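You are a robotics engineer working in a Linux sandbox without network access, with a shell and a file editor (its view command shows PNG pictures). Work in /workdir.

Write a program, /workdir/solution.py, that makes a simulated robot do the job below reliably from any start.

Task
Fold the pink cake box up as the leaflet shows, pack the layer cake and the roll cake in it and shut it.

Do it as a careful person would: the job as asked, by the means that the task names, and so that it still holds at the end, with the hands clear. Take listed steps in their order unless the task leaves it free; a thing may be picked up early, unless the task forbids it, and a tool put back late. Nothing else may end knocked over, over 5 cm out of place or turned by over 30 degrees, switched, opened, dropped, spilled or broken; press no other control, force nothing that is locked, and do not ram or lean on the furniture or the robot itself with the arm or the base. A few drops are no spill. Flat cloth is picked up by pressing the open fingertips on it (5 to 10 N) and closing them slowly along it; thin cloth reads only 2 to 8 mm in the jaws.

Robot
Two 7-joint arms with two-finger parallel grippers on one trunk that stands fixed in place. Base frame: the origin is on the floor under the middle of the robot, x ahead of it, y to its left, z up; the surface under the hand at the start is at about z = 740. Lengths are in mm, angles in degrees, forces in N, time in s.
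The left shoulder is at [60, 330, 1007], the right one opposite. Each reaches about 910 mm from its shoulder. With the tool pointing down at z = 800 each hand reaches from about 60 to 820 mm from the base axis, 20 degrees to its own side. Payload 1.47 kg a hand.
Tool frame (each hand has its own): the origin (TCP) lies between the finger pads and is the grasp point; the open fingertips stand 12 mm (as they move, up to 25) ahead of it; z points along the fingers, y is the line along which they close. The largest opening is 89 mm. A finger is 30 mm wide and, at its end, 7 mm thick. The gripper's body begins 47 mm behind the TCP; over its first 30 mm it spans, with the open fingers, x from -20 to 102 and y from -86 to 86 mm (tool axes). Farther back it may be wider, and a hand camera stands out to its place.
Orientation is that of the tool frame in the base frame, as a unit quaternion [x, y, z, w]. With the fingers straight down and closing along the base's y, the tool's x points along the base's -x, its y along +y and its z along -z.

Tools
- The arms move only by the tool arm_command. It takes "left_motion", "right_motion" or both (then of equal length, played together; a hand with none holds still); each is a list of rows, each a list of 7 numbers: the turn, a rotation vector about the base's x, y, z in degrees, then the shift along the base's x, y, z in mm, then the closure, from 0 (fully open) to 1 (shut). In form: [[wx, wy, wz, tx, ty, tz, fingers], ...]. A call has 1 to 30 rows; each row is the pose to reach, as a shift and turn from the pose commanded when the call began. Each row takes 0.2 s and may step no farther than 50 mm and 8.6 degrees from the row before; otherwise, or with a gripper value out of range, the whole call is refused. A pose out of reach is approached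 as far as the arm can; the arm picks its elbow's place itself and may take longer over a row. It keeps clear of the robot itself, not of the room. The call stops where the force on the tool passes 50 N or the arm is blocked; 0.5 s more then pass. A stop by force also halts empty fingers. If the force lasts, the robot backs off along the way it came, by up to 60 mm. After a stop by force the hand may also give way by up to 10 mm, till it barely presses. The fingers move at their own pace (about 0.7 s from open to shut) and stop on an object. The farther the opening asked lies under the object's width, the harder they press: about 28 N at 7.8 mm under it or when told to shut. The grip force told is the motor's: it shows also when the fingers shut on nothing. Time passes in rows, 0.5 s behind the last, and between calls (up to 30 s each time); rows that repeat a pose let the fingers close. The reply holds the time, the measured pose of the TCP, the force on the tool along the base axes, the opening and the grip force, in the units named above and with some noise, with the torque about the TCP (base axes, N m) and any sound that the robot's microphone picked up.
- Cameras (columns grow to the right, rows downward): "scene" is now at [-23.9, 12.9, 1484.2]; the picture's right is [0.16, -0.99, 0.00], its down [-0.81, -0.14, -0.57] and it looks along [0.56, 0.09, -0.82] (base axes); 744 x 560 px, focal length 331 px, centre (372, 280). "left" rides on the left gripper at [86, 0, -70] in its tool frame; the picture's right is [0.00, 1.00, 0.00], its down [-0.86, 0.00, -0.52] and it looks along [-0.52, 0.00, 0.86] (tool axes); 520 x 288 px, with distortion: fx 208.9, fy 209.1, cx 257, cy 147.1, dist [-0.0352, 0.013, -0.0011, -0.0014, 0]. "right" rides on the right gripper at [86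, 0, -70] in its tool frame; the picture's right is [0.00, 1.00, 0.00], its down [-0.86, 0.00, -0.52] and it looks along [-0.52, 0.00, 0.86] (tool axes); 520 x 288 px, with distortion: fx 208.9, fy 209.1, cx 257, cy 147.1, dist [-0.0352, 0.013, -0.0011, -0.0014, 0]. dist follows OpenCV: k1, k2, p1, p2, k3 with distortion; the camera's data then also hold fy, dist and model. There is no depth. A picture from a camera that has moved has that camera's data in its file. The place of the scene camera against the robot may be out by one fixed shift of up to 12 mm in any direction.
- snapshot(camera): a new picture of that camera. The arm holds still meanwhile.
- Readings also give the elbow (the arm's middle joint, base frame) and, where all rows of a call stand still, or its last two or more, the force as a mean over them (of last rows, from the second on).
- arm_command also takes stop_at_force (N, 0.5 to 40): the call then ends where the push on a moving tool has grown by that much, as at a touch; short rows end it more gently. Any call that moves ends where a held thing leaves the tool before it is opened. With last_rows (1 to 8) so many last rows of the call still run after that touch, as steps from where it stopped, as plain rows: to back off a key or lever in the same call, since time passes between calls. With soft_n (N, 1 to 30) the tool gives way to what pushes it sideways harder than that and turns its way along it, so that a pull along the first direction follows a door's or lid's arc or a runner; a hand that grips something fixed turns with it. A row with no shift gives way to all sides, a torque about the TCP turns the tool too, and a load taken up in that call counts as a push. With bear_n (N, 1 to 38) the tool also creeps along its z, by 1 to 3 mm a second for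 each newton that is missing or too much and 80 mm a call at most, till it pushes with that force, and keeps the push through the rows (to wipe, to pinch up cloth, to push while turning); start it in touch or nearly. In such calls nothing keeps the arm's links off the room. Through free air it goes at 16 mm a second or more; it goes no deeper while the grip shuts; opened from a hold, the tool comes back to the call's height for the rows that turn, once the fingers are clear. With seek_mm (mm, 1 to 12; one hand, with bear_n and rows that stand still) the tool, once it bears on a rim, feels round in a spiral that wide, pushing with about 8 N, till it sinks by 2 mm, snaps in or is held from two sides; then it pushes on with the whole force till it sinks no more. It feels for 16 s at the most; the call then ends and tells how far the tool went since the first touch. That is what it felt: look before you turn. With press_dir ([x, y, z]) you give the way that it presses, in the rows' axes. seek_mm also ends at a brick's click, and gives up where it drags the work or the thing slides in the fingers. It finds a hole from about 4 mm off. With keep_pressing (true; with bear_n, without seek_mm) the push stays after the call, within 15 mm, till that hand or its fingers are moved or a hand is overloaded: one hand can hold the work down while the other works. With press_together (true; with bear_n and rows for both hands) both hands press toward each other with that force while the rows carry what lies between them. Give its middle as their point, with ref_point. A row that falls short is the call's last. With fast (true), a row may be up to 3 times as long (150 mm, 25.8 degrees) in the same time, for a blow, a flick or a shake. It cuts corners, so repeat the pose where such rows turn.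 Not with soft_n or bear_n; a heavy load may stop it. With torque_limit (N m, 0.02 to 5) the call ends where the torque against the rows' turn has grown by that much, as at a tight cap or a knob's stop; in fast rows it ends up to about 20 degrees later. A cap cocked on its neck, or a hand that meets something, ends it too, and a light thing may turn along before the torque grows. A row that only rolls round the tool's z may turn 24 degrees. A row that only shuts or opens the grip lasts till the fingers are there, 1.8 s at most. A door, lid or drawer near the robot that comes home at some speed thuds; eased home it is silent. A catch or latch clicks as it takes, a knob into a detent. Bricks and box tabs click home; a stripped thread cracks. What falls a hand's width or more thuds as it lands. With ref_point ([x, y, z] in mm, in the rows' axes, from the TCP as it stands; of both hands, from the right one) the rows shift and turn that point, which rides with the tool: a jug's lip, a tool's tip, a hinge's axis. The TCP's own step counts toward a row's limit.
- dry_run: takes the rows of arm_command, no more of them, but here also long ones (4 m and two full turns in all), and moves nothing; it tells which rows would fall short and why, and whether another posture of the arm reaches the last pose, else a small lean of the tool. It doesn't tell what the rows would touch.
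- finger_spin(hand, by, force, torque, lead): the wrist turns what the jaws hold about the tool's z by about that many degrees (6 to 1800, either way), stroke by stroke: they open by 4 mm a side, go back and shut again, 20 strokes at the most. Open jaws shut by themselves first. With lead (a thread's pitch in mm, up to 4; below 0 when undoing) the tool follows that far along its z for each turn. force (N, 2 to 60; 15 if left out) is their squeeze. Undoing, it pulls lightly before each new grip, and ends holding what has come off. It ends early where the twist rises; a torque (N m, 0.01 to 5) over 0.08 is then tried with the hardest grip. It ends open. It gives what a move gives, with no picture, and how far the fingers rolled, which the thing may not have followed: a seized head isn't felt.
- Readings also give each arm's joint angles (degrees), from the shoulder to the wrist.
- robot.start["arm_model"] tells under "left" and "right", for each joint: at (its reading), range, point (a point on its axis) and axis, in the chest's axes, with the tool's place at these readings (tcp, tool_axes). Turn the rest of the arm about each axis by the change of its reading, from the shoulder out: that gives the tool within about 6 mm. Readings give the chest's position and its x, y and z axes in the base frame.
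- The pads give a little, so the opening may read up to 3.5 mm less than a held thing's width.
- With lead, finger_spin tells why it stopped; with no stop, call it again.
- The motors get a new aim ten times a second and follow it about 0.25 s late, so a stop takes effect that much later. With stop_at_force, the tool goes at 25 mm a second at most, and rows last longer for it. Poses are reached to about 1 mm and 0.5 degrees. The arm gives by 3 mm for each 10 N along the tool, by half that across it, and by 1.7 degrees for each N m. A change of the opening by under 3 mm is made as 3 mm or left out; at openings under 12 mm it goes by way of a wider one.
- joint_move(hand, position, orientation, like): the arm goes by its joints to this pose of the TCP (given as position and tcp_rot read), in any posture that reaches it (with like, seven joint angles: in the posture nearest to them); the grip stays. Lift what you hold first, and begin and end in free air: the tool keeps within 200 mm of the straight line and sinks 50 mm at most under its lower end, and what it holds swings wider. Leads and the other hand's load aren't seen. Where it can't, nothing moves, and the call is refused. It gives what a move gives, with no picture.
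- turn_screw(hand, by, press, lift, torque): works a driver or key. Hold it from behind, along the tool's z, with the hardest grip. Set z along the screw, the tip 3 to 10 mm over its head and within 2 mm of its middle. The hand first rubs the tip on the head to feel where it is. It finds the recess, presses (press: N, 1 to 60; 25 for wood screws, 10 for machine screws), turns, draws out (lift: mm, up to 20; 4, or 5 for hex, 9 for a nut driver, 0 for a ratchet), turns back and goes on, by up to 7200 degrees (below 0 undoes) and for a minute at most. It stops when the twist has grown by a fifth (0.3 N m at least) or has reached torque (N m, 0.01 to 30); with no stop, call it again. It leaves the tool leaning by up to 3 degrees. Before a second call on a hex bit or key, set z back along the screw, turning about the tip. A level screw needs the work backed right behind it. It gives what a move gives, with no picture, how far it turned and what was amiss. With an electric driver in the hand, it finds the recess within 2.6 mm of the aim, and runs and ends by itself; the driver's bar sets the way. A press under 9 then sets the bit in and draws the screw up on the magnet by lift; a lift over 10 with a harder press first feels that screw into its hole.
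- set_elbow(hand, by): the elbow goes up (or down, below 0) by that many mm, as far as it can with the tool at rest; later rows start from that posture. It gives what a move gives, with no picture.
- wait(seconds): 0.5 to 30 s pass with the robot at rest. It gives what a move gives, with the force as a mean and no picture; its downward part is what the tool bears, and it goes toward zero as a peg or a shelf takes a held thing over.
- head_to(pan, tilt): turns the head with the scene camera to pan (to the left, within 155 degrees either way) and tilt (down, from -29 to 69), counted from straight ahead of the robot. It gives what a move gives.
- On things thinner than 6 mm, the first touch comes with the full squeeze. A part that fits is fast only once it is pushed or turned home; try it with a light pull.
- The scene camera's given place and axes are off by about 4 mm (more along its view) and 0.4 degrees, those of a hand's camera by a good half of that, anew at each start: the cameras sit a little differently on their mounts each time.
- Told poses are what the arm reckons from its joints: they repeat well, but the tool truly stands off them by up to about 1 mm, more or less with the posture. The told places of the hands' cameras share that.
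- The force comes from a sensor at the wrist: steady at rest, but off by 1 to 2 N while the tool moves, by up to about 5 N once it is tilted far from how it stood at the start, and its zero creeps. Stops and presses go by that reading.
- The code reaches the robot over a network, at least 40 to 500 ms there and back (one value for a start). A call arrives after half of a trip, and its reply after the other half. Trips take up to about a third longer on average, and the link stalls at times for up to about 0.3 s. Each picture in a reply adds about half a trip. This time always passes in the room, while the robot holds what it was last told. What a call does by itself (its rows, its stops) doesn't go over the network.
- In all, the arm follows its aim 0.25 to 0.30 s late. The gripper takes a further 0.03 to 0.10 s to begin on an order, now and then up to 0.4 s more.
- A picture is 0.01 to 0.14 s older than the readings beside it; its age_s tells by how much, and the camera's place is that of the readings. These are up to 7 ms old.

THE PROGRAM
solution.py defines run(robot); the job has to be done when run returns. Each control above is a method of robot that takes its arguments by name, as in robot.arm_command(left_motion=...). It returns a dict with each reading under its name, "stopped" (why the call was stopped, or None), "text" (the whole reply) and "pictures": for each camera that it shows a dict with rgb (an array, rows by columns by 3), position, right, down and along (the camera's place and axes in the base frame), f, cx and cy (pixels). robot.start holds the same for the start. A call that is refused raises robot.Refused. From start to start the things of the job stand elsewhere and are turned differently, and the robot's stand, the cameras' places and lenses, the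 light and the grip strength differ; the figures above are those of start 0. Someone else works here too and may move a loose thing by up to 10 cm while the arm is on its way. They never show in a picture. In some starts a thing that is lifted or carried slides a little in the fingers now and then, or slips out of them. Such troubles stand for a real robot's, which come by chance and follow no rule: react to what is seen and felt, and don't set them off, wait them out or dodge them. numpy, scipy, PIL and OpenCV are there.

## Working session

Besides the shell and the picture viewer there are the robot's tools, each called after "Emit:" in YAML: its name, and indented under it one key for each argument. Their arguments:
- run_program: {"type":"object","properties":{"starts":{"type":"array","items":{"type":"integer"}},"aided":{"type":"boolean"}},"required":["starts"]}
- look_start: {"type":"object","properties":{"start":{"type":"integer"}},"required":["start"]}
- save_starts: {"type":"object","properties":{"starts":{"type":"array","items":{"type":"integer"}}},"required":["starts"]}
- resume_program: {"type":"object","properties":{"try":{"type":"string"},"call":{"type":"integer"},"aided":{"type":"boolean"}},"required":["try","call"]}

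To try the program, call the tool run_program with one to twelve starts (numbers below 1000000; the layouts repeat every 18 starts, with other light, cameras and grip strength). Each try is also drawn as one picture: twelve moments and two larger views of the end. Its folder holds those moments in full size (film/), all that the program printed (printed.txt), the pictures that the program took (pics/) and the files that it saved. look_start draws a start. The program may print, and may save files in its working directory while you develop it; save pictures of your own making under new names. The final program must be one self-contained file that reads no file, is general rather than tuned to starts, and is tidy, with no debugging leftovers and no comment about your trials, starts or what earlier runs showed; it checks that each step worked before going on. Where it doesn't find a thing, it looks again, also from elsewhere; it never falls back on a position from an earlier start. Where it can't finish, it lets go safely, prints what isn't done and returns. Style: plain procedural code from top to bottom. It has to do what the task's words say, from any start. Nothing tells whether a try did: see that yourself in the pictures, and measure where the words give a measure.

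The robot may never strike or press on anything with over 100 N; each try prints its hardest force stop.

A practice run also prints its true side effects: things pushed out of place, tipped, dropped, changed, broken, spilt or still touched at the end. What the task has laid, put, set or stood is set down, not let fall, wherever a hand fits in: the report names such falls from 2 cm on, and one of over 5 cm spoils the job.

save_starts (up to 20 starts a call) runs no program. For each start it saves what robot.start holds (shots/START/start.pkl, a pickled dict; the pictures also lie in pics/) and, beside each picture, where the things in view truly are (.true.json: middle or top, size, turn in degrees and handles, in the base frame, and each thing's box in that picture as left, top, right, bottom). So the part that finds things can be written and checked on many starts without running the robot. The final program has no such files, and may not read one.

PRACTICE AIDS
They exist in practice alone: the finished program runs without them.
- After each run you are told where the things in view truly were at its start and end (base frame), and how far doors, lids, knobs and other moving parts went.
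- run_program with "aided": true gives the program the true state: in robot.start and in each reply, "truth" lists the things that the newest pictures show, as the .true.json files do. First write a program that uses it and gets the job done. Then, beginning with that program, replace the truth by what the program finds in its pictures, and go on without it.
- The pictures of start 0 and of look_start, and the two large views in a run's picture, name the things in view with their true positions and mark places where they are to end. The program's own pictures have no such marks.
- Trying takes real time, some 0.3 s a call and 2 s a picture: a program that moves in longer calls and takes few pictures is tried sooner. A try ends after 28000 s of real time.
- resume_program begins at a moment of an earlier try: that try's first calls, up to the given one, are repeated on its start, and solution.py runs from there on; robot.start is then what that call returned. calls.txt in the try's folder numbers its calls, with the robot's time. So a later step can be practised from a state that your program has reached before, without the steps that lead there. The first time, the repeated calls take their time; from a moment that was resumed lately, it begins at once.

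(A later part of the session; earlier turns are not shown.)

```bash
cd /workdir && ls && cat lib0.py model.py
```

```text
chk.py
e1.py
e10.py
e11.py
e12.py
e13.py
e14.py
e2.py
e3.py
e4.py
e5.py
e6.py
e7.py
e8.py
e9.py
kin.py
lib0.py
lib1.py
model.py
mos.py
pics
runs
shots
solution.py
start0
tmp
vis.py
import numpy as np, cv2, json, pickle
from scipy.spatial.transform import Rotation as Rot, Slerp
np.set_printoptions(precision=1, suppress=True, linewidth=200)
S = {}
HANDS = ('left', 'right')
def A(*a): return np.array(a, float)
def unit(v):
    v = np.array(v, float); return v / np.linalg.norm(v)
def rot(axis, deg): return Rot.from_rotvec(unit(axis) * np.radians(deg)).as_matrix()
def frame(z, x):
    z = unit(z); x = np.array(x, float); x = unit(x - z * (x @ z))
    return np.column_stack([x, np.cross(z, x), z])
DOWN = frame([0, 0, -1], [-1, 0, 0])
def meas(h):
    r = S['r']; return np.array(r[h + '_position'], float), Rot.from_quat(r[h + '_tcp_rot']).as_matrix()
def init(robot):
    S['robot'] = robot; S['r'] = robot.start
    for h in HANDS:
        p, R = meas(h)
        w = S['r'][h + '_gripper_width']
        S[h] = [p, R, float(np.clip(1 - w / 89, 0, 1)) if 3 < w < 86 else float(w <= 3)]
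def lerp(a, b, t):
    d = Rot.from_matrix(b[1] @ a[1].T).as_rotvec()
    return [a[0] + (b[0] - a[0]) * t, Rot.from_rotvec(d * t).as_matrix() @ a[1], b[2]]
def need(a, b, mm, deg):
    return max(np.linalg.norm(b[0] - a[0]) / mm, np.degrees(Rot.from_matrix(b[1] @ a[1].T).magnitude()) / deg)
def play(paths, mm=40, deg=8, hold=0, **kw):
    """paths: {hand: [(p,R,g), ...]} equal length"""
    cur = {h: list(S[h]) for h in paths}; seq = {h: [] for h in paths}
    for k in range(max(len(v) for v in paths.values())):
        nxt = {}
        for h, v in paths.items():
            w = v[min(k, len(v) - 1)]
            nxt[h] = [cur[h][i] if w[i] is None else (np.array(w[i], float) if i < 2 else w[i]) for i in range(3)]
        n = max(1, int(np.ceil(max(need(cur[h], nxt[h], mm, deg) for h in paths) - 1e-6)))
        for h in paths:
            seq[h] += [lerp(cur[h], nxt[h], (i + 1) / n) for i in range(n)]
        cur = nxt
    for h in paths: seq[h] += [seq[h][-1]] * hold
    N = len(next(iter(seq.values())))
    for i in range(0, N, 30):
        args = {}
        for h in paths:
            p0, R0, _ = S[h]
            args[h + '_motion'] = [[*np.degrees(Rot.from_matrix(R @ R0.T).as_rotvec()).tolist(), *(p - p0).tolist(), float(g)] for p, R, g in seq[h][i:i + 30]]
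        r = S['r'] = S['robot'].arm_command(**args, **kw)
        for h in paths:
            S[h] = list(seq[h][i:i + 30][-1])
            p, R = meas(h)
            if r['stopped'] or 'bear_n' in kw or 'soft_n' in kw or np.linalg.norm(p - S[h][0]) > 12:
                S[h][0], S[h][1] = p, R
        if r['stopped']:
            ('as much as was asked' in r['stopped']) or print('   stopped:', r['stopped']); break
    return r
def go(h, p=None, R=None, g=None, **kw): return play({h: [(p, R, g)]}, **kw)
def snap(c):
    r = S['robot'].snapshot(camera=c); S['snap'] = r
    return r['pictures'][c]
def show(tag, *hs):
    r = S['r']
    for h in hs or HANDS:
        print(tag, h, np.array(r[h + '_position']), 'F', np.array(r[h + '_force']), 'w', r[h + '_gripper_width'], 'q', np.array(r[h + '_joint angles']).round().astype(int))
def truth(r=None):
    r = r or S.get('snap', S['r'])
    t = r.get('truth'); 
    if isinstance(t, dict): t = t.get('things', t)
    return {x['name'].replace('pink cake box ', ''): x for x in t}
def angles(tag=''):
    T = truth(); b = T.get('pink cake box', {})
    print(tag, 'box', b.get('centre'), b.get('yaw'), b.get('tilt'), {k: round(v['now']) for k, v in T.items() if 'now' in v})
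JP = A([0,0,0],[0,0,0],[0,0,293],[52.5,0,293],[-25,0,635.5],[-25,0,635.5],[-101,0,732.5])
LO = A(-175,-116,-175,-3,-175,-95,-175); HI = A(175,118,175,181,175,178,175)
SIDE = {'left': 1, 'right': -1}
def fk(h, q):
    s = SIDE[h]; R = np.eye(3); t = A(60, 330 * s, 1007); P = []; Ax = []
    for i in range(7):
        a = A(0, 1, 0) if i % 2 else A(0, 0, -s)
        P.append(R @ JP[i] + t); Ax.append(R @ a)
        c, n = np.cos(np.radians(q[i])), np.sin(np.radians(q[i]))
        Ri = A([c,0,n],[0,1,0],[-n,0,c]) if i % 2 else A([c,s*n,0],[-s*n,c,0],[0,0,1])
        t = R @ (JP[i] - Ri @ JP[i]) + t; R = R @ Ri
    return R @ A(-101, 0, 882.3) + t, R @ np.diag([-1., -1, 1]), np.array(P), np.array(Ax)
def ik(h, p, R, q0, pull=0.2, n=80):
    q = np.array(q0, float)
    for it in range(n):
        tp, T, P, Ax = fk(h, q)
        e = np.r_[(p - tp) / 300, Rot.from_matrix(R @ T.T).as_rotvec()]
        J = np.vstack([np.cross(Ax, tp - P).T / 300, Ax.T])
        Ji = J.T @ np.linalg.inv(J @ J.T + 1e-3 * np.eye(6))
        g = -np.radians(q) * A(0, 0, 1, 0, 0.3, 0, 0.1) * (pull if it < n - 10 else 0)
        d = Ji @ e + g - Ji @ (J @ g)
        q = np.clip(q + np.degrees(d * min(1, 0.4 / (np.abs(d).max() + 1e-9))), LO + 3, HI - 3)
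    return q, np.linalg.norm(e) * 300
def posture(h, p, R):
    s = SIDE[h]; best = None
    q1 = -s * np.degrees(np.arctan2(p[1] - R[1, 2] * -0 - 330 * s, p[0] - 60))
    for q7 in (0, 110, -110):
        q, e = ik(h, np.array(p, float), R, [q1, 10, 0, 110, 0, 60, q7])
        c = e * 100 + np.abs(q * A(0, 0, 1, 0, 0.5, 0, 0.3)).sum()
        if best is None or c < best[0]: best = (c, q, e)
    return best[1:]
def jmove(h, p, R):
    q, e = posture(h, p, R)
    if e > 2: print('  ik error', e)
    r = S['r'] = S['robot'].joint_move(hand=h, position=[float(x) for x in p], orientation=Rot.from_matrix(R).as_quat().tolist(), like=q.tolist())
    S[h][0], S[h][1] = meas(h)
    return r
def down(yaw, pitch=0, roll=0):
    """tool pointing down, its x toward yaw; pitch about own y, roll about own x"""
    return rot([0,0,1], yaw) @ frame([0,0,-1],[1,0,0]) @ rot([0,1,0], pitch) @ rot([1,0,0], roll)
def boxframe():
    b = truth()['pink cake box']; a = b['yaw'] + 90
    return A(b['centre'][0], b['centre'][1], 740), rot([0,0,1], a), a
def tipoff(g): return 12.2 + np.sqrt(55 ** 2 - (89 * (1 - g) / 2 - 9) ** 2) - 42.04
def setbox(cam='scene'):
    if cam: snap(cam)
    S['c'], S['B'], S['a'] = boxframe()
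def P(tip, R, g=1):
    """way point from the fingertips' middle and tool axes in the box frame"""
    R = S['B'] @ R
    return (S['c'] + S['B'] @ np.array(tip, float) - R[:, 2] * tipoff(g), R, g)
def tipof(h, cmd=False):
    p, R = S[h][:2] if cmd else meas(h)
    return S['B'].T @ (p + R[:, 2] * tipoff(S[h][2]) - S['c'])
def force(h): return S['B'].T @ np.array(S['r'][h + '_force'])
def mv(h, tip, R, g=1, **kw): return play({h: [P(tip, R, g)]}, **kw)
def st(tag, h): print(tag, h, tipof(h), 'F', force(h), 'w', S['r'][h + '_gripper_width'])
SH = lambda k: ''.join(w[0] for w in k.split()[:-1]).upper() + '_' + k.split()[-1] if ' ' in k else k
def ang(cam='scene', tag=''):
    snap(cam); T = truth(); b = T.get('pink cake box', {})
    print('   ', tag, b.get('centre'), b.get('yaw'), b.get('tilt'), {SH(k): round(v['now']) for k, v in T.items() if abs(v.get('now', 0)) > 0.6})
def sounds(r):
    for l in r['text'].split('\n'):
        if any(w in l for w in ('click', 'sound', 'thud', 'heard')): print('    SOUND', l)
def hold(h, u, v, R, g=1, n=25):
    mv(h, (u, v, 20), R, g, hold=1)
    mv(h, (u, v, -5), R, g, stop_at_force=3)
    play({h: [(None, None, None)]}, hold=6, bear_n=n, keep_pressing=True, press_dir=[0, 0, -1])
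HAND = {1: 'left', -1: 'right'}
EDGES = {(434, 80): 301, (550, -13): 399, (411, 98): 276, (489, 102): 350, (562, -28): 407, (459, 7): 293, (547, 90): 353, (517, -22): 333, (504, -22): 279, (377, 116): 244, (459, -34): 287, (448, -61): 250, (494, 118): 284, (447, -61): 287, (516, -43): 347, (395, -30): 259, (539, 96): 353, (503, 43): 353}
def things(tag=''):
    snap('scene'); T = truth()
    print(tag, {k: (v['centre'], v['yaw']) for k, v in T.items() if 'board' in k or k in ('layer cake', 'roll cake')})
def an(tag, *keys, cam='scene'):
    snap(cam); T = truth(); b = T.get('pink cake box', {})
    D = {SH(k): round(v['now']) for k, v in T.items() if 'now' in v}
    print('  ', tag, b.get('centre'), b.get('yaw'), b.get('tilt'), ' '.join('%s=%s' % (k, D[k]) for k in sorted(D) if any(k.startswith(q) for q in keys)))
def mirror(p): return np.array(p, float) * [1, -1]
def both(p): return np.vstack([p, mirror(p)[::-1]])
PANELS = {
    'base': (None, None, None, both(A([-63.6, 95.8], [63.6, 95.8]))),
    'front': ('base', (-63.6, 0), (0, 1), both(A([-63.6, 93.4], [-121.5, 93.4], [-121.5, 10], [-114, 7], [-111.5, 0]))),
    'back': ('base', (63.6, 0), (0, -1), both(A([63.6, 93.4], [121.5, 93.4]))),
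    'lid': ('back', (121.5, 0), (0, -1), both(A([121.5, 87.5], [245.7, 87.5]))),
    'tuck': ('lid', (245.7, 0), (0, -1), both(A([245.7, 84], [280, 84], [293, 77], [299, 62]))),
}
for s_, n_ in ((1, 'L'), (-1, 'R')):
    ear_ = A([65, 93.4], [66, 150], [70, 153.5], [104, 153.5], [118, 128], [120.5, 93.4])
    for name_, parent_, v_, poly_ in (
            ('fear', 'front', 93.4, ear_ * [-1, 1]), ('bear', 'back', 93.4, ear_),
            ('wing', 'lid', 87.5, A([123, 87.5], [129, 105], [143, 119], [160, 130], [176, 137.5], [224, 137.5], [242, 87.5])),
            ('outer', 'base', 95.8, A([-64.5, 95.8], [-64.5, 153.8], [64.5, 153.8], [64.5, 95.8])),
            ('top', n_ + 'outer', 153.8, A([-61, 153.8], [-61, 158.6], [61, 158.6], [61, 153.8])),
            ('inner', n_ + 'top', 158.6, A([-61, 158.6], [-58.5, 215.5], [58.5, 215.5], [61, 158.6]))):
        PANELS[n_ + name_] = (parent_, (0, s_ * v_), (s_, 0), poly_ * [1, s_])
def frames(angles):
    F = {}
    for k, (parent, pt, ax, poly) in PANELS.items():
        if parent is None: F[k] = (np.eye(3), A(0, 0, 1)); continue
        R0, t0 = F[parent]; R = rot([*ax, 0], angles.get(k, 0) + 1e-9); p = A(*pt, 0)
        F[k] = (R0 @ R, t0 + R0 @ (p - R @ p))
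    return F
def place(F, k, uv, w=0):
    uv = np.atleast_2d(uv); X = np.c_[uv, np.full(len(uv), w)] @ F[k][0].T + F[k][1]
    return X[0] if len(X) == 1 else X
```

```bash
cd /workdir && cat lib1.py && cat e14.py && cat e11.py && cat e10.py && cat chk.py
```

```text
def Rm(s, yaw=0, pitch=0, roll=0):
    """mirrored pose: yaw toward side s, pitch back, roll = lean to side s"""
    return down(s * yaw, pitch, -s * roll)
def lean(yaw, du=0, dv=0):
    """tool x toward yaw, body leaning du degrees toward +u and dv toward +v"""
    z = -unit([np.tan(np.radians(du)), np.tan(np.radians(dv)), 1])
    k = np.cross([0, 0, -1], z); n = np.linalg.norm(k)
    return (rot(k, np.degrees(np.arcsin(n))) if n > 1e-6 else np.eye(3)) @ down(yaw)
def path(h, pts, **kw): return play({h: [P(*p) for p in pts]}, **kw)
def rise(h, dz, g=None): return go(h, meas(h)[0] + A(0, 0, dz), None, g)
def press(h, u, v, R, g=1, depth=8, top=20):
    mv(h, (u, v, top), R, g)
    mv(h, (u, v, -6), R, g, stop_at_force=3)
    go(h, S[h][0] - A(0, 0, depth), mm=5)
def stroke(h, move, turn, at):
    mv(h, (*at, 12), down(0), 0)
    mv(h, (*at, -5), down(0), 0, stop_at_force=3)
    p, R, _ = S[h]; p = p - A(0, 0, 1.5)
    play({h: [(p, R, 0), (p + A(*move, 0), rot([0, 0, 1], turn) @ R, 0)]}, mm=12, deg=4)
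    rise(h, 25)
def drag(h, goal, n=8):
    for k in range(n):
        setbox(h); c, a = S['c'], S['a']
        d = goal - c[:2]; print('drag', c, a, d)
        if abs(d[0]) < 6 and abs(d[1]) < 30 and abs(a) < 8: return
        grip = A(70, 0, 0)
        move = (c + np.r_[d, 0] + grip - c - S['B'] @ grip)[:2]
        f = min(2.1, 130 / max(np.linalg.norm(move), 1), 40 / max(abs(a), 1))
        stroke(h, move * f, -a * f, grip[:2])
def front_wall(s):
    a, b = HAND[-s], HAND[s]
    press(a, 45, s * 40, lean(0, 10, -s * 10), depth=9); st('hold', a)
    R = Rm(s, 0, 30); v = s * 55
    def at(t, r, d=0):
        th = np.radians(t)
        return (A(-63.6 - r * np.cos(th), v, r * np.sin(th)) + d * R[:, 2] - 15.5 * R[:, 0], R, 1)
    p = P(A(-155, v, 70), R); jmove(b, p[0], p[1])
    path(b, [(A(-155, v, 40), R, 1), at(0, 70, 12)], hold=1); st('below', b)
    path(b, [at(0, 60, 12)], stop_at_force=5); st('in', b)
    pts = [at(t, 59, np.interp(t, [0, 20], [12, 15])) for t in range(5, 61, 5)] + [at(t, 44) for t in np.linspace(66, 148, 14)]
    path(b, pts); st('folded', b); wait(20); ang(b)
    path(b, [at(110, 46), at(75, 50), (A(-100, v, 80), R, 1)]); ang(b)
    rise(a, 100)
def wait(t): S['r'] = S['robot'].wait(seconds=t)
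def wall_pose(s, du=0, h=30, g=1, u=-63.6): return (A(u, s * 35, h), lean(-s * 90, du), g)
def pinch_front(s):
    h = HAND[s]
    path(h, [wall_pose(s, 0, 110, 0.45, -73), wall_pose(s, 0, 30, 0.45, -73)])
    path(h, [wall_pose(s, 0, 30, 0.7, -66), wall_pose(s, 0, 31, 1)], hold=3); st('pinch', h)
def carry(s, x, y, a=0):
    S['c'] = A(x, y, 740); S['a'] = a; S['B'] = rot([0, 0, 1], a)
    path(HAND[s], [wall_pose(s, 0, 31.5)], mm=25, deg=5, hold=1); st('carried', HAND[s])
def let_go(s):
    path(HAND[s], [wall_pose(s, 0, 30.5), wall_pose(s, 0, 31, 0.5, -66)], hold=2)
    path(HAND[s], [wall_pose(s, 0, 110, 0.5, -68)])
def rod(s, t, r=208, v=71):
    th = np.radians(t); n = A(-np.sin(th), np.cos(th))
    q = A(63.6, 0) + r * A(np.cos(th), np.sin(th)) - n * (20 * abs(np.cos(th)) + 10 * np.sin(th))
    return (A(q[0], s * v, q[1] - np.interp(t, [60, 100], [11, 0])), Rm(s, -np.interp(t, [30, 70], [100, 90]), 50), 1)
def lid_up(s):
    """front wall pinched by the other hand, base middle over the table's edge"""
    a, b = HAND[-s], HAND[s]
    tip, R, g = rod(s, 15); tip[2] = 17
    out = tip + A(10, s * 45, 0)
    p = P(out + A(0, 0, 110), R); jmove(b, p[0], p[1]); path(b, [(out + A(0, 20 * s, 40), R, 1), (out, R, 1)])
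    def tilted(t, g=1, back=0):
        T = rot([0, -1, 0], t); tip, R, _ = wall_pose(-s, 0, 31)
        return (T @ tip - T @ R[:, 2] * back, T @ R, g)
    path(a, [tilted(t) for t in (4, 8, 12, 15, 17)], hold=1); st('seesaw', a); ang('scene')
    path(b, [(tip, R, 1), rod(s, 14)], mm=15); st('under', b)
    path(a, [tilted(16, 0.6)], hold=2); path(a, [tilted(16, 0.6, 60)])
    Ra = lean(s * 90, -20, 0)
    path(a, [((10, -s * 10, 85), Ra, 1), ((30, -s * 10, 25), Ra, 1)]); ang('scene')
    mv(a, (30, -s * 10, -3), Ra, 1, mm=6); st('hold', a); ang('scene')
    path(b, [rod(s, t) for t in range(20, 97, 5)]); st('lid', b); ang('scene')
    path(b, [rod(s, t) for t in (85, 70, 55, 40, 28)] + [rod(s, 28, v=125)]); ang('scene')
    path(b, [rod(s, 50, v=200)]); rise(a, 110)
def hold_wing(s, u=0):
    h = HAND[s]; R = lean(s * 90, 0, s * 14)
    mv(h, (u, s * 205, 90), R, 0)
    press(h, u, s * 188, R, 0, depth=4.5, top=14); st('wing', h)
def back_wall(s):
    b = HAND[s]
    path(b, [rod(s, 50, v=200), rod(s, 20, v=130), rod(s, 20)])
    path(b, [rod(s, t) for t in range(25, 151, 5)]); wait(25); st('back', b)
    path(b, [rod(s, t) for t in (135, 120, 105, 90, 75, 62)] + [rod(s, 62, v=190)]); ang('scene')
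def back_ear(s, t):
    R = lean(s * 20, np.interp(t, [0, 90], [-15, -30]), s * 52)
    return ear_pose(s, 'back', np.interp(t, [0, 30, 90, 160], [78, 86, 80, 70]), t, R, b=24)
def front_ear(s, t):
    return ear_pose(s, 'front', np.interp(t, [0, 30, 90, 160], [78, 88, 84, 74]), t, lean(-s * 60, 0, s * 10), b=24)
def ears(s, top=170):
    b = HAND[s]
    tip, R, _ = back_ear(s, 0); tip = tip + A(20, 0, 0)
    path(b, [(tip + A(0, s * 70, 80), R, 1), (tip + A(0, s * 40, 15), R, 1), (tip, R, 1)])
    path(b, [back_ear(s, t) for t in range(0, top + 1, 10)]); wait(10); st('ear', b); an('ear', 'LB', 'RB', 'LF', 'RF', 'B', 'F', cam=b)
    tip, R, _ = back_ear(s, top)
    path(b, [(tip + A(-35, 0, 10), R, 1), (tip + A(-60, s * 20, 55), R, 1)])
    tip, R, _ = front_ear(s, 0); tip = tip - A(20, 0, 0)
    path(b, [(tip + A(0, 0, 75), R, 1), (tip, R, 1)])
    path(b, [front_ear(s, t) for t in range(0, top + 1, 10)]); wait(10); st('ear', b); an('ear', 'LB', 'RB', 'LF', 'RF', 'B', 'F', cam=b)
    tip, R, _ = front_ear(s, top)
    path(b, [(tip + A(25, 0, 10), R, 1), (tip + A(25, 0, 60), R, 1), (A(-60, s * 170, 110), R, 1)]); an('ears', 'LB', 'RB', 'LF', 'RF', 'B', 'F')
def sync(*hs):
    for h in hs: S[h][0], S[h][1] = meas(h)
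def nudge(s):
    path(HAND[s], [((0, s * 220, 170), Rm(s, -60, 30), 1), rod(s, 58, v=200), rod(s, 58)] + [rod(s, t) for t in (65, 75, 85, 95, 100, 90, 70)] + [rod(s, 70, v=200), ((0, s * 240, 150), Rm(s, -30, 30), 1)]); an('nudged', 'B')
def side_pose(s, Q, lam, w=0):
    """Q: inner corner of the outer fingertip; lam: outward lean; w: opening"""
    m = A(*Q) + w / 2 * A(-np.cos(np.radians(lam)), np.sin(np.radians(lam)))
    R = rot([-s, 0, 0], lam + 1e-9) @ lean(0, -np.interp(lam, [40, 65], [13, 0]))
    return (A(-32, s * m[0], m[1]), R, 1 - w / 89)
def tipped(v, h, ro):
    c, n = np.cos(np.radians(ro)), np.sin(np.radians(ro))
    return A(-95.8 + (v + 95.8) * c - h * n, (v + 95.8) * n + h * c)
def lift_pose(s, v, h, ro, lam=70):
    return side_pose(s, tipped(v, h, ro) - 7 * A(-np.cos(np.radians(lam)), np.sin(np.radians(lam))), lam)
def raise_pose(s, al, ro, r=47):
    c, n = np.cos(np.radians(al)), np.sin(np.radians(al))
    return lift_pose(s, 95.8 + r * c + n, 1 + r * n - c, ro)
def roll_pose(s, t):
    r = np.interp(t, [10, 120, 135, 155], [47, 39, 39, 48]); th = np.radians(t)
    T = A(np.interp(t, [0, 90, 180], [96.8, 93, 90]) - r * np.sin(th), np.interp(t, [0, 90, 180], [59, 60, 59]) + r * np.cos(th))
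    O = A(97.5, min(46, T[1])); d = T - O
    return side_pose(s, O, np.degrees(np.arctan2(d[1], -d[0])), np.linalg.norm(d))
def clamp_pose(s, h, w, v=93.4, ro=0):
    """jaws astride the ears or the wall of side s"""
    v, h = tipped(-v, h + 2.2, ro)
    return (A(4, -s * v, h), rot([-s, 0, 0], ro + 1e-9) @ lean(-s * 180, -8), 1 - w / 89)
def side_wall(s, first=True):
    ok = lambda: abs(truth()[('left' if s > 0 else 'right') + ' outer wall']['now'] - 90) < 4
    a, b = HAND[-s], HAND[s]
    K = ('LO', 'LW', 'LI', 'LB', 'LF', 'B', 'F') if s > 0 else ('RO', 'RW', 'RI', 'RB', 'RF', 'B', 'F')
    up = 0 if first else 20
    grip = lambda h, ro: clamp_pose(-s, h + up, 0, ro=ro)
    tip, R, g = clamp_pose(-s, 4 + up, 36, 94)
    path(a, [(tip + A(-70, -s * 20, 120), down(s * 90), g), (tip + A(-40, 0, 100), R, g), (tip + A(-8, 0, 60), R, g), (tip + A(0, 0, 4), R, g)])
    if first:
        path(a, [(tip - A(0, 0, 4), R, g)], mm=3); st('astride', a)
        path(b, [((0, s * 220, 170), Rm(s, -60, 30), 1), rod(s, 58, v=200), rod(s, 58)] + [rod(s, t) for t in (65, 75, 85, 89, 92)]); an('upright', *K)
    path(a, [clamp_pose(-s, 1.5 + up, 26), clamp_pose(-s, 2.5 + up, 16), clamp_pose(-s, 3 + up, 0)], hold=3); st('clamp', a)
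    if first:
        path(b, [rod(s, 80), rod(s, 70), rod(s, 70, v=200), ((0, s * 240, 150), Rm(s, -30, 30), 1)]); an('held', *K)
    path(b, [side_pose(s, (250, 120), 50), lift_pose(s, 240, -18, 12)])
    path(a, [grip(3.5, 12)], mm=10, deg=3, hold=1); an('tipped', *K)
    path(b, [lift_pose(s, v, h, 12) for v, h in ((203, -14), (200, 0), (192, 24), (176, 42), (155, 48))], mm=15); an('flap', *K)
    steps = ((45, 9, 62), (55, 5, 52), (65, 2, 48), (72, 0, 47), (80, 0, 47), (90, 0, 47))
    play({a: [P(*grip(3.5 - (ro == 0), ro)) for al, ro, r in steps], b: [P(*raise_pose(s, al, ro, r)) for al, ro, r in steps]}, mm=6, deg=2); st('raised', b); an('raised', *K)
    path(b, [side_pose(s, Q, 70) for Q in ((100, 73), (93, 74), (83, 74))], mm=6, hold=2); st('crease', b); an('crease', *K)
    path(b, [side_pose(s, Q, 70) for Q in ((100, 73), (100, 46))], mm=12)
    path(b, [side_pose(s, (98, 46), 80, w) for w in (0, 14, 28, 42, 57, 57)]); st('opened', b); an('opened', *K)
    path(b, [roll_pose(s, t) for t in range(15, 111, 5)]); st('over', b); an('over', *K, cam=b)
    sounds(path(b, [roll_pose(s, t) for t in range(115, 161, 5)])); st('near', b); an('near', *K, cam=b)
    for k in range(3):
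        r = path(b, [side_pose(s, (93.5, 12), 0, 0)], hold=5); st('shut', b); an('shut', *K, cam=b); print([l for l in r['text'].split('\n') if not l.startswith(('left_', 'right_', 'chest', 'head', 'time'))], [q for q in r if not q.startswith(('left_', 'right_'))])
        if r[b + '_gripper_width'] < 8: break
        path(b, [side_pose(s, (98, 10), 0, 22)], hold=3)
    sounds(path(b, [side_pose(s, (105, 16), 0, 30)], hold=3)); an('open', *K, cam=b)
    path(b, [side_pose(s, (105, 90), 0, 30), side_pose(s, (200, 130), 0, 30)])
    path(a, [clamp_pose(-s, 8 + up, 40, 94)], hold=2); path(a, [(tip + A(-8, 0, 60), R, g), (tip + A(-40, 0, 100), R, g), (tip + A(-70, -s * 20, 120), down(s * 90), g)]); an('end', *K)
    assert ok()
def support(R, d, half=(15.5, 10)):
    return abs(R[:, 0] @ d) * half[0] + abs(R[:, 1] @ d) * half[1]
def ear_pose(s, wall, phi, t, R, r=40, b=20):
    """fingertip behind the ear that is folded by t"""
    name = ('L' if s > 0 else 'R') + wall[0] + 'ear'; e = 1 if wall == 'back' else -1
    F = frames({wall: phi, name: t}); n = F[name][0][:, 2]
    X = place(F, name, A(e * (63.6 + b), s * (93.4 + r)))
    return (X - n * (1 + support(R, n)), R, 1)
def tuck_pose(s, t, g=1, out=0):
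    F = frames({'back': 90, 'tuck': t}); Q = F['tuck'][0]
    z = -unit(Q[:, 0] * 0.2 + A(0, s, 0))
    return (place(F, 'tuck', A(245.7 + 27, s * 66)) - z * out, frame(z, -Q[:, 0]), g)
def tuck(s):
    b = HAND[s]
    path(b, [((20, s * 220, 220), lean(0, 0, s * 70), 0.5), tuck_pose(s, 0, 0.5, 130), tuck_pose(s, 0, 0.5, 60), tuck_pose(s, 0, 0.5)])
    path(b, [tuck_pose(s, 0)], hold=3); st('tuck', b)
    path(b, [tuck_pose(s, t) for t in range(5, 101, 5)]); st('tuck', b); an('tuck', 'T', 'lid', 'B', 'LL', 'RL')
    path(b, [tuck_pose(s, t) for t in range(95, 59, -5)])
    path(b, [tuck_pose(s, 60, 0.6)], hold=2)
    path(b, [tuck_pose(s, 60, 0.6, 110), ((40, s * 220, 190), lean(0, 0, s * 60), 1)]); an('tuck', 'T', 'lid', 'B', 'LL', 'RL')
def wing_pose(s, t):
    R = lean(s * 20, np.interp(t, [0, 90], [0, -30]), s * 52); name = ('L' if s > 0 else 'R') + 'wing'
    F = frames({'back': 90, 'lid': np.interp(t, [0, 20, 90, 160], [0, 8, 0, -6]), name: t}); n = F[name][0][:, 2]
    return (place(F, name, A(163, s * (87.5 + 32))) - n * (1 + support(R, n)), R, 1)
def lid_wing(s, top=170):
    b = HAND[s]
    tip, R, _ = wing_pose(s, 0); tip = tip + A(20, 0, 0)
    path(b, [(tip + A(0, s * 80, 40), R, 1), (tip, R, 1)])
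    path(b, [wing_pose(s, t) for t in range(0, top + 1, 10)]); wait(10); st('wing', b); an('wing', 'T', 'lid', 'B', 'LL', 'RL')
    tip, R, _ = wing_pose(s, top)
    path(b, [(tip + A(-35, 0, 0), R, 1), (tip + A(-65, s * 15, 5), R, 1), (A(-30, s * 200, 140), R, 1), (A(-30, s * 200, 140), down(0), 1)]); an('wing', 'T', 'lid', 'B', 'LL', 'RL')
def run(robot):
    init(robot); setbox()
    side_wall(1)
    mv('right', (-40, -200, 140), down(0), 1); setbox()
    side_wall(-1, False)
    mv('left', (-60, 150, 140), down(-45), 0.45); setbox()
    pinch_front(1); tuck(-1); lid_wing(-1); let_go(1); mv('left', (-40, 200, 140), down(0), 1); setbox()
    pinch_front(-1); lid_wing(1); let_go(-1); mv('right', (-40, -200, 140), down(0), 1); setbox()
def run(robot):
    init(robot); setbox()
    edge = min(EDGES.items(), key=lambda kv: np.hypot(kv[0][0] - S['c'][0], kv[0][1] - S['c'][1]))[1]
    s = 1
    jmove('left', A(330, 330, 950), down(-30))
    jmove('right', *P((70, 0, 150), down(0), 0)[:2])
    drag('right', A(edge + 95, 20))
    front_wall(s)
    setbox(); mv('left', (50, 250, 150), down(0))
    pinch_front(-s); carry(-s, edge + 2, 20)
    lid_up(s)
    setbox(); pinch_front(-s); carry(-s, max(380, edge + 72), 0); let_go(-s); setbox()
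    mv('right', (-40, -190, 130), down(0), 0)
    hold_wing(-1); back_wall(1); ears(1)
    rise('right', 110); mv('left', (-20, 190, 130), down(0), 0); setbox()
    hold_wing(1); mv('right', (20, -260, 130), down(0), 1); ears(-1); nudge(-1)
    rise('left', 110); mv('left', (-20, 230, 130), down(0), 1); mv('right', (-60, -200, 140), down(0), 0.45); setbox()
    side_wall(1)
OUTL = A([-121.5,0],[-121.5,95],[-118,128],[-104,153.5],[-61,153.5],[-58.5,215.5],[58.5,215.5],[61,153.5],[104,153.5],[118,128],[121.5,88],[129,105],[143,119],[160,130],[176,137.5],[224,137.5],[242,88],[280,84],[293,77],[299,62],[299,0])
OUTL = np.vstack([OUTL, OUTL[::-1] * [1, -1]])
def board(cake, grow=0):
    return (tuple(map(float, cake[:2])), (180 + 2 * grow, 100 + 2 * grow), float(cake[2]))
def covered(cake, grow=3):
    pts = cv2.boxPoints(board(cake, grow)); t = np.linspace(0, 1, 20)[:, None]
    rim = np.vstack([pts[i] + t * (pts[i - 1] - pts[i]) for i in range(4)])
    out = (OUTL @ S['B'][:2, :2].T + S['c'][:2]).astype(np.float32)
    return any(cv2.pointPolygonTest(out, (float(p[0]), float(p[1])), False) > 0 for p in rim)
def fence(h, cake, d):
    n = A(-d[1], d[0]); Rb = rot([0, 0, 1], cake[2])[:2, :2]; ends = []
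    for e in (-28, 28):
        o = Rb.T @ (n * e); w = Rb.T @ d
        t = min((np.sign(w[i]) * (110, 70)[i] - o[i]) / w[i] for i in range(2) if abs(w[i]) > 1e-6)
        ends.append(cake[:2] + n * e + d * t)
    m = (ends[0] + ends[1]) / 2; y = ends[1] - ends[0]
    g = float(np.clip(1 - (np.linalg.norm(y) - 7) / 89, 0, 1))
    x = A(y[1], -y[0]); x *= -np.sign(x @ d)
    R = down(np.degrees(np.arctan2(x[1], x[0])))
    jmove(h, A(*m, 860), R)
    play({h: [(A(*m, 800), R, g), (A(*m, 745 + tipoff(g)), R, g)]})
def stroke(h, move, turn, at, n, g=0.15, mm=12):
    mv(h, (*at, 12), down(0), g)
    mv(h, (*at, -5), down(0), g, stop_at_force=3)
    p, R, _ = S[h]; p = p - A(0, 0, n)
    play({h: [(p, R, g)] * 2}); st('  press', h)
    play({h: [(p + A(*move, 0), rot([0, 0, 1], turn) @ R, g)]}, mm=mm, deg=4); st('  end', h)
    go(h, meas(h)[0] + A(0, 0, 25))
def run(robot):
    init(robot); setbox(); things(); T = truth()
    edge = min(EDGES.items(), key=lambda kv: np.hypot(kv[0][0] - S['c'][0], kv[0][1] - S['c'][1]))[1]
    cakes = {1: A(*T['layer cake']['centre'][:2], T['layer cake']['yaw']), -1: A(*T['roll cake']['centre'][:2], T['roll cake']['yaw'])}
    s = 1 if S['a'] > 0 else -1
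    h = HAND[-s]
    jmove(h, *P((30, -s * 30, 150), down(0), 0)[:2])
    if covered(cakes[s]):
        d = -S['B'][:2, 0]; a0 = S['a']
        fence(HAND[s], cakes[s], d)
        for n, g, mm in ((12, 1, 12), (16, 1, 12), (16, 1, 40), (20, 1, 12), (20, 1, 40), (20, 1, 4)):
            stroke(h, d * 90, 0, (40, s * 20), n, g, mm)
            setbox(h); print(n, g, mm, S['c'], S['a'])
            if not covered(cakes[s]): break
    things()
exec(open('/workdir/lib0.py').read()); exec(open('/workdir/model.py').read()); exec(open('/workdir/lib1.py').read())
def boxpts(x0,x1,y0,y1,d0,d1,st=4):
    g=[np.linspace(a,b,max(2,int(abs(b-a)/st)+1)) for a,b in((x0,x1),(y0,y1),(d0,d1))]
    return np.stack(np.meshgrid(*g),-1).reshape(-1,3)
def grip(g):
    o=44.5*(1-g); up=24.3-tipoff(g); G={}
    f=[boxpts(-15.5,15.5,o,o+7,0,12,2),boxpts(-15.5,15.5,o,o+13.5,12,38,3)]
    f=np.vstack(f); G['finger']=np.vstack([f,f*[1,-1,1]])
    k=[boxpts(-18,18,max(0,o*(62-d)/24),np.interp(d,[38,48,62],[13.5,20,50])*(1-o/44.5)+o/44.5*np.interp(d,[38,50],[62,86]),d,d) for d in np.arange(38,72-up,3)]
    k=np.vstack(k); G['knuckle']=np.vstack([k,k*[1,-1,1]])
    G['body']=np.vstack([boxpts(-25,30,-51,51,72-up,100-up,5),boxpts(-37,37,-51,51,100-up,150,6),boxpts(-45,45,-45,45,150,300,9),boxpts(-20,20,-51-o*.8,51+o*.8,60-up,85-up,5)])
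    G['cam']=np.vstack([boxpts(74,106,-14,14,90-up,125-up),boxpts(36,60,-6,6,130-up,150-up),boxpts(60,80,-6,6,115-up,135-up)]); G['block']=boxpts(-60,-28,-16,16,105-up,148-up)
    return {k:v*[1,1,-1] for k,v in G.items()}
def dist(X,F,k):
    L=(X-F[k][1])@F[k][0]; poly=PANELS[k][3]
    e=np.full(len(L),1e9); ins=np.zeros(len(L),bool)
    for i in range(len(poly)):
        a,b=poly[i-1],poly[i]; d=b-a
        if not d.any(): continue
        t=np.clip((L[:,:2]-a)@d/(d@d),0,1); e=np.minimum(e,np.linalg.norm(L[:,:2]-a-t[:,None]*d,axis=1))
        if d[1]: ins^=((a[1]>L[:,1])!=(b[1]>L[:,1]))&(L[:,0]<a[0]+(L[:,1]-a[1])*d[0]/d[1])
    return np.hypot(np.where(ins,0,e),L[:,2]).min()-1
def check(tip,R,g,angles,lim=8,tag=''):
    F=frames(angles); out=[]
    for n,Pt in grip(g).items():
        X=Pt@R.T+tip
        if X[:,2].min()<lim: out.append('%s-table %.0f'%(n,X[:,2].min()))
        for k in PANELS:
            d=dist(X,F,k)
            if d<lim: out.append('%s-%s %.0f'%(n,k,d))
    print(tag,np.round(tip),'; '.join(out))
def reach(h,c,tip,R,g=1):
    S['c'],S['B']=A(*c,740),np.eye(3); p,R,_=P(tip,R,g); q,e=posture(h,p,R); return round(e,1),q.round()
_G={}
def clear(tip,R,g,angles,skip=(),keys=None):
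    if g not in _G: _G[g]={k:v[::3] if len(v)>1500 else v for k,v in grip(g).items()}
    F=frames(angles); best=(1e9,'')
    for n,Pt in _G[g].items():
        X=Pt@R.T+tip
        if X[:,2].min()<best[0]: best=(X[:,2].min(),n+'-table')
        for k in keys or PANELS:
            if n+'-'+k in skip: continue
            d=dist(X,F,k)
            if d<best[0]: best=(d,n+'-'+k)
    return best
```

```bash
cd /workdir && ls runs | tail -5 && ls runs/037_start1 runs/037_start1/pics | head -80 && tail -5 runs/037_start1/calls.txt && cat vis.py mos.py && cat shots/1/pics/000_scene.true.json | head -c 5000
```

```text
033_start1
034_start1
035_start1
036_start1
037_start1
runs/037_start1:
calls.txt
film
film.png
pics
printed.txt
solution.py

runs/037_start1/pics:
131_scene.json
131_scene.png
132_scene.json
132_scene.png
136_scene.json
136_scene.png
139_scene.json
139_scene.png
142_scene.json
142_scene.png
144_scene.json
144_scene.png
146_scene.json
146_scene.png
148_scene.json
148_scene.png
151_scene.json
151_scene.png
153_left.json
153_left.png
155_left.json
155_left.png
157_left.json
157_left.png
159_left.json
159_left.png
164_scene.json
164_scene.png
166_scene.json
166_scene.png
171_scene.json
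171_scene.png
173_scene.json
173_scene.png
175_scene.json
175_scene.png
177_scene.json
177_scene.png
180_scene.json
180_scene.png
182_right.json
182_right.png
184_right.json
184_right.png
186_right.json
186_right.png
188_right.json
188_right.png
193_scene.json
193_scene.png
195_scene.json
195_scene.png
201_scene.json
201_scene.png
205_scene.json
205_scene.png
209_scene.json
209_scene.png
211_scene.json
211_scene.png
215_scene.json
215_scene.png
222_scene.json
222_scene.png
224_scene.json
224_scene.png
228_scene.json
228_scene.png
191 440.4 s snapshot
192 442.0 s arm_command
193 443.0 s arm_command
194 446.1 s arm_command
195 446.2 s snapshot
import pickle,cv2,numpy as np,json
def ray(p,uv):
    uv=np.atleast_2d(np.array(uv,float))
    K=np.array([[p['f'],0,p['cx']],[0,p.get('fy',p['f']),p['cy']],[0,0,1]])
    n=cv2.undistortPoints(uv[:,None,:],K,np.array(p.get('dist',np.zeros(5)),float))[:,0]
    return n[:,:1]*np.array(p['right'])+n[:,1:]*np.array(p['down'])+np.array(p['along'])
def onz(p,uv,z):
    d=ray(p,uv);o=np.array(p['position'])
    return o+d*((z-o[2])/d[:,2:3])
def proj(p,X):
    X=np.atleast_2d(np.array(X,float))-np.array(p['position'])
    c=np.c_[X@np.array(p['right']),X@np.array(p['down']),X@np.array(p['along'])]
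    x,y=c[:,0]/c[:,2],c[:,1]/c[:,2]
    k1,k2,p1,p2,k3=p.get('dist',np.zeros(5))
    r2=x*x+y*y;g=1+k1*r2+k2*r2*r2+k3*r2**3
    xd=x*g+2*p1*x*y+p2*(r2+2*x*x);yd=y*g+p1*(r2+2*y*y)+2*p2*x*y
    return np.c_[p['f']*xd+p['cx'],p.get('fy',p['f'])*yd+p['cy']]
def load(path):
    p=json.load(open(path[:-4]+'.json'));p['rgb']=cv2.imread(path)[:,:,::-1].copy();return p
def topview(p,x0,x1,y0,y1,z=741,s=1.0):
    xs=np.arange(x1,x0,-1/s);ys=np.arange(y1,y0,-1/s)
    X,Y=np.meshgrid(xs,ys,indexing='ij')
    uv=proj(p,np.c_[X.ravel(),Y.ravel(),np.full(X.size,z)]).reshape(*X.shape,2).astype(np.float32)
    return cv2.remap(p['rgb'],uv[...,0],uv[...,1],cv2.INTER_CUBIC)
import sys,cv2,numpy as np,glob
# mos.py run idx... [crop]
run=sys.argv[1]; ims=[]
for k in sys.argv[2:]:
    for f in sorted(glob.glob(f'runs/{run}/pics/{int(k):03d}_*.png')):
        im=cv2.imread(f)
        if 'scene' in f: im=cv2.resize(im[130:400,220:580],(640,480),interpolation=cv2.INTER_CUBIC)
        else: im=np.vstack([cv2.resize(im,(640,354)),np.zeros((126,640,3),np.uint8)])
        cv2.putText(im,k,(5,25),0,0.8,(0,255,255),2); ims.append(im)
n=3 if len(ims)>4 else 2
while len(ims)%n: ims.append(np.zeros_like(ims[0]))
cv2.imwrite('tmp/m.png',np.vstack([np.hstack(ims[i:i+n]) for i in range(0,len(ims),n)]))
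{"time_s": 0.0, "things": [{"name": "pink cake box", "centre": [550.0, -13.0, 741.0], "size": [191.0, 127.0, 2.0], "yaw": -92.0, "tilt": 0, "foot_top_z": [740.0, 742.0], "box": [314, 226, 392, 270]}, {"name": "layer cake", "centre": [731.0, 365.0, 769.0], "size": [140.0, 42.0, 34.0], "yaw": -19.0, "tilt": 0, "foot_top_z": [752.0, 786.0], "box": [187, 176, 228, 223]}, {"name": "pink cake box inside", "top": [554.0, -13.0, 742.0], "size": [152.0, 101.0], "yaw": -92.0}, {"name": "roll cake", "centre": [679.0, -310.0, 769.0], "size": [140.0, 42.0, 35.0], "yaw": -159.0, "tilt": 0, "foot_top_z": [752.0, 787.0], "box": [437, 174, 478, 217]}]}
```

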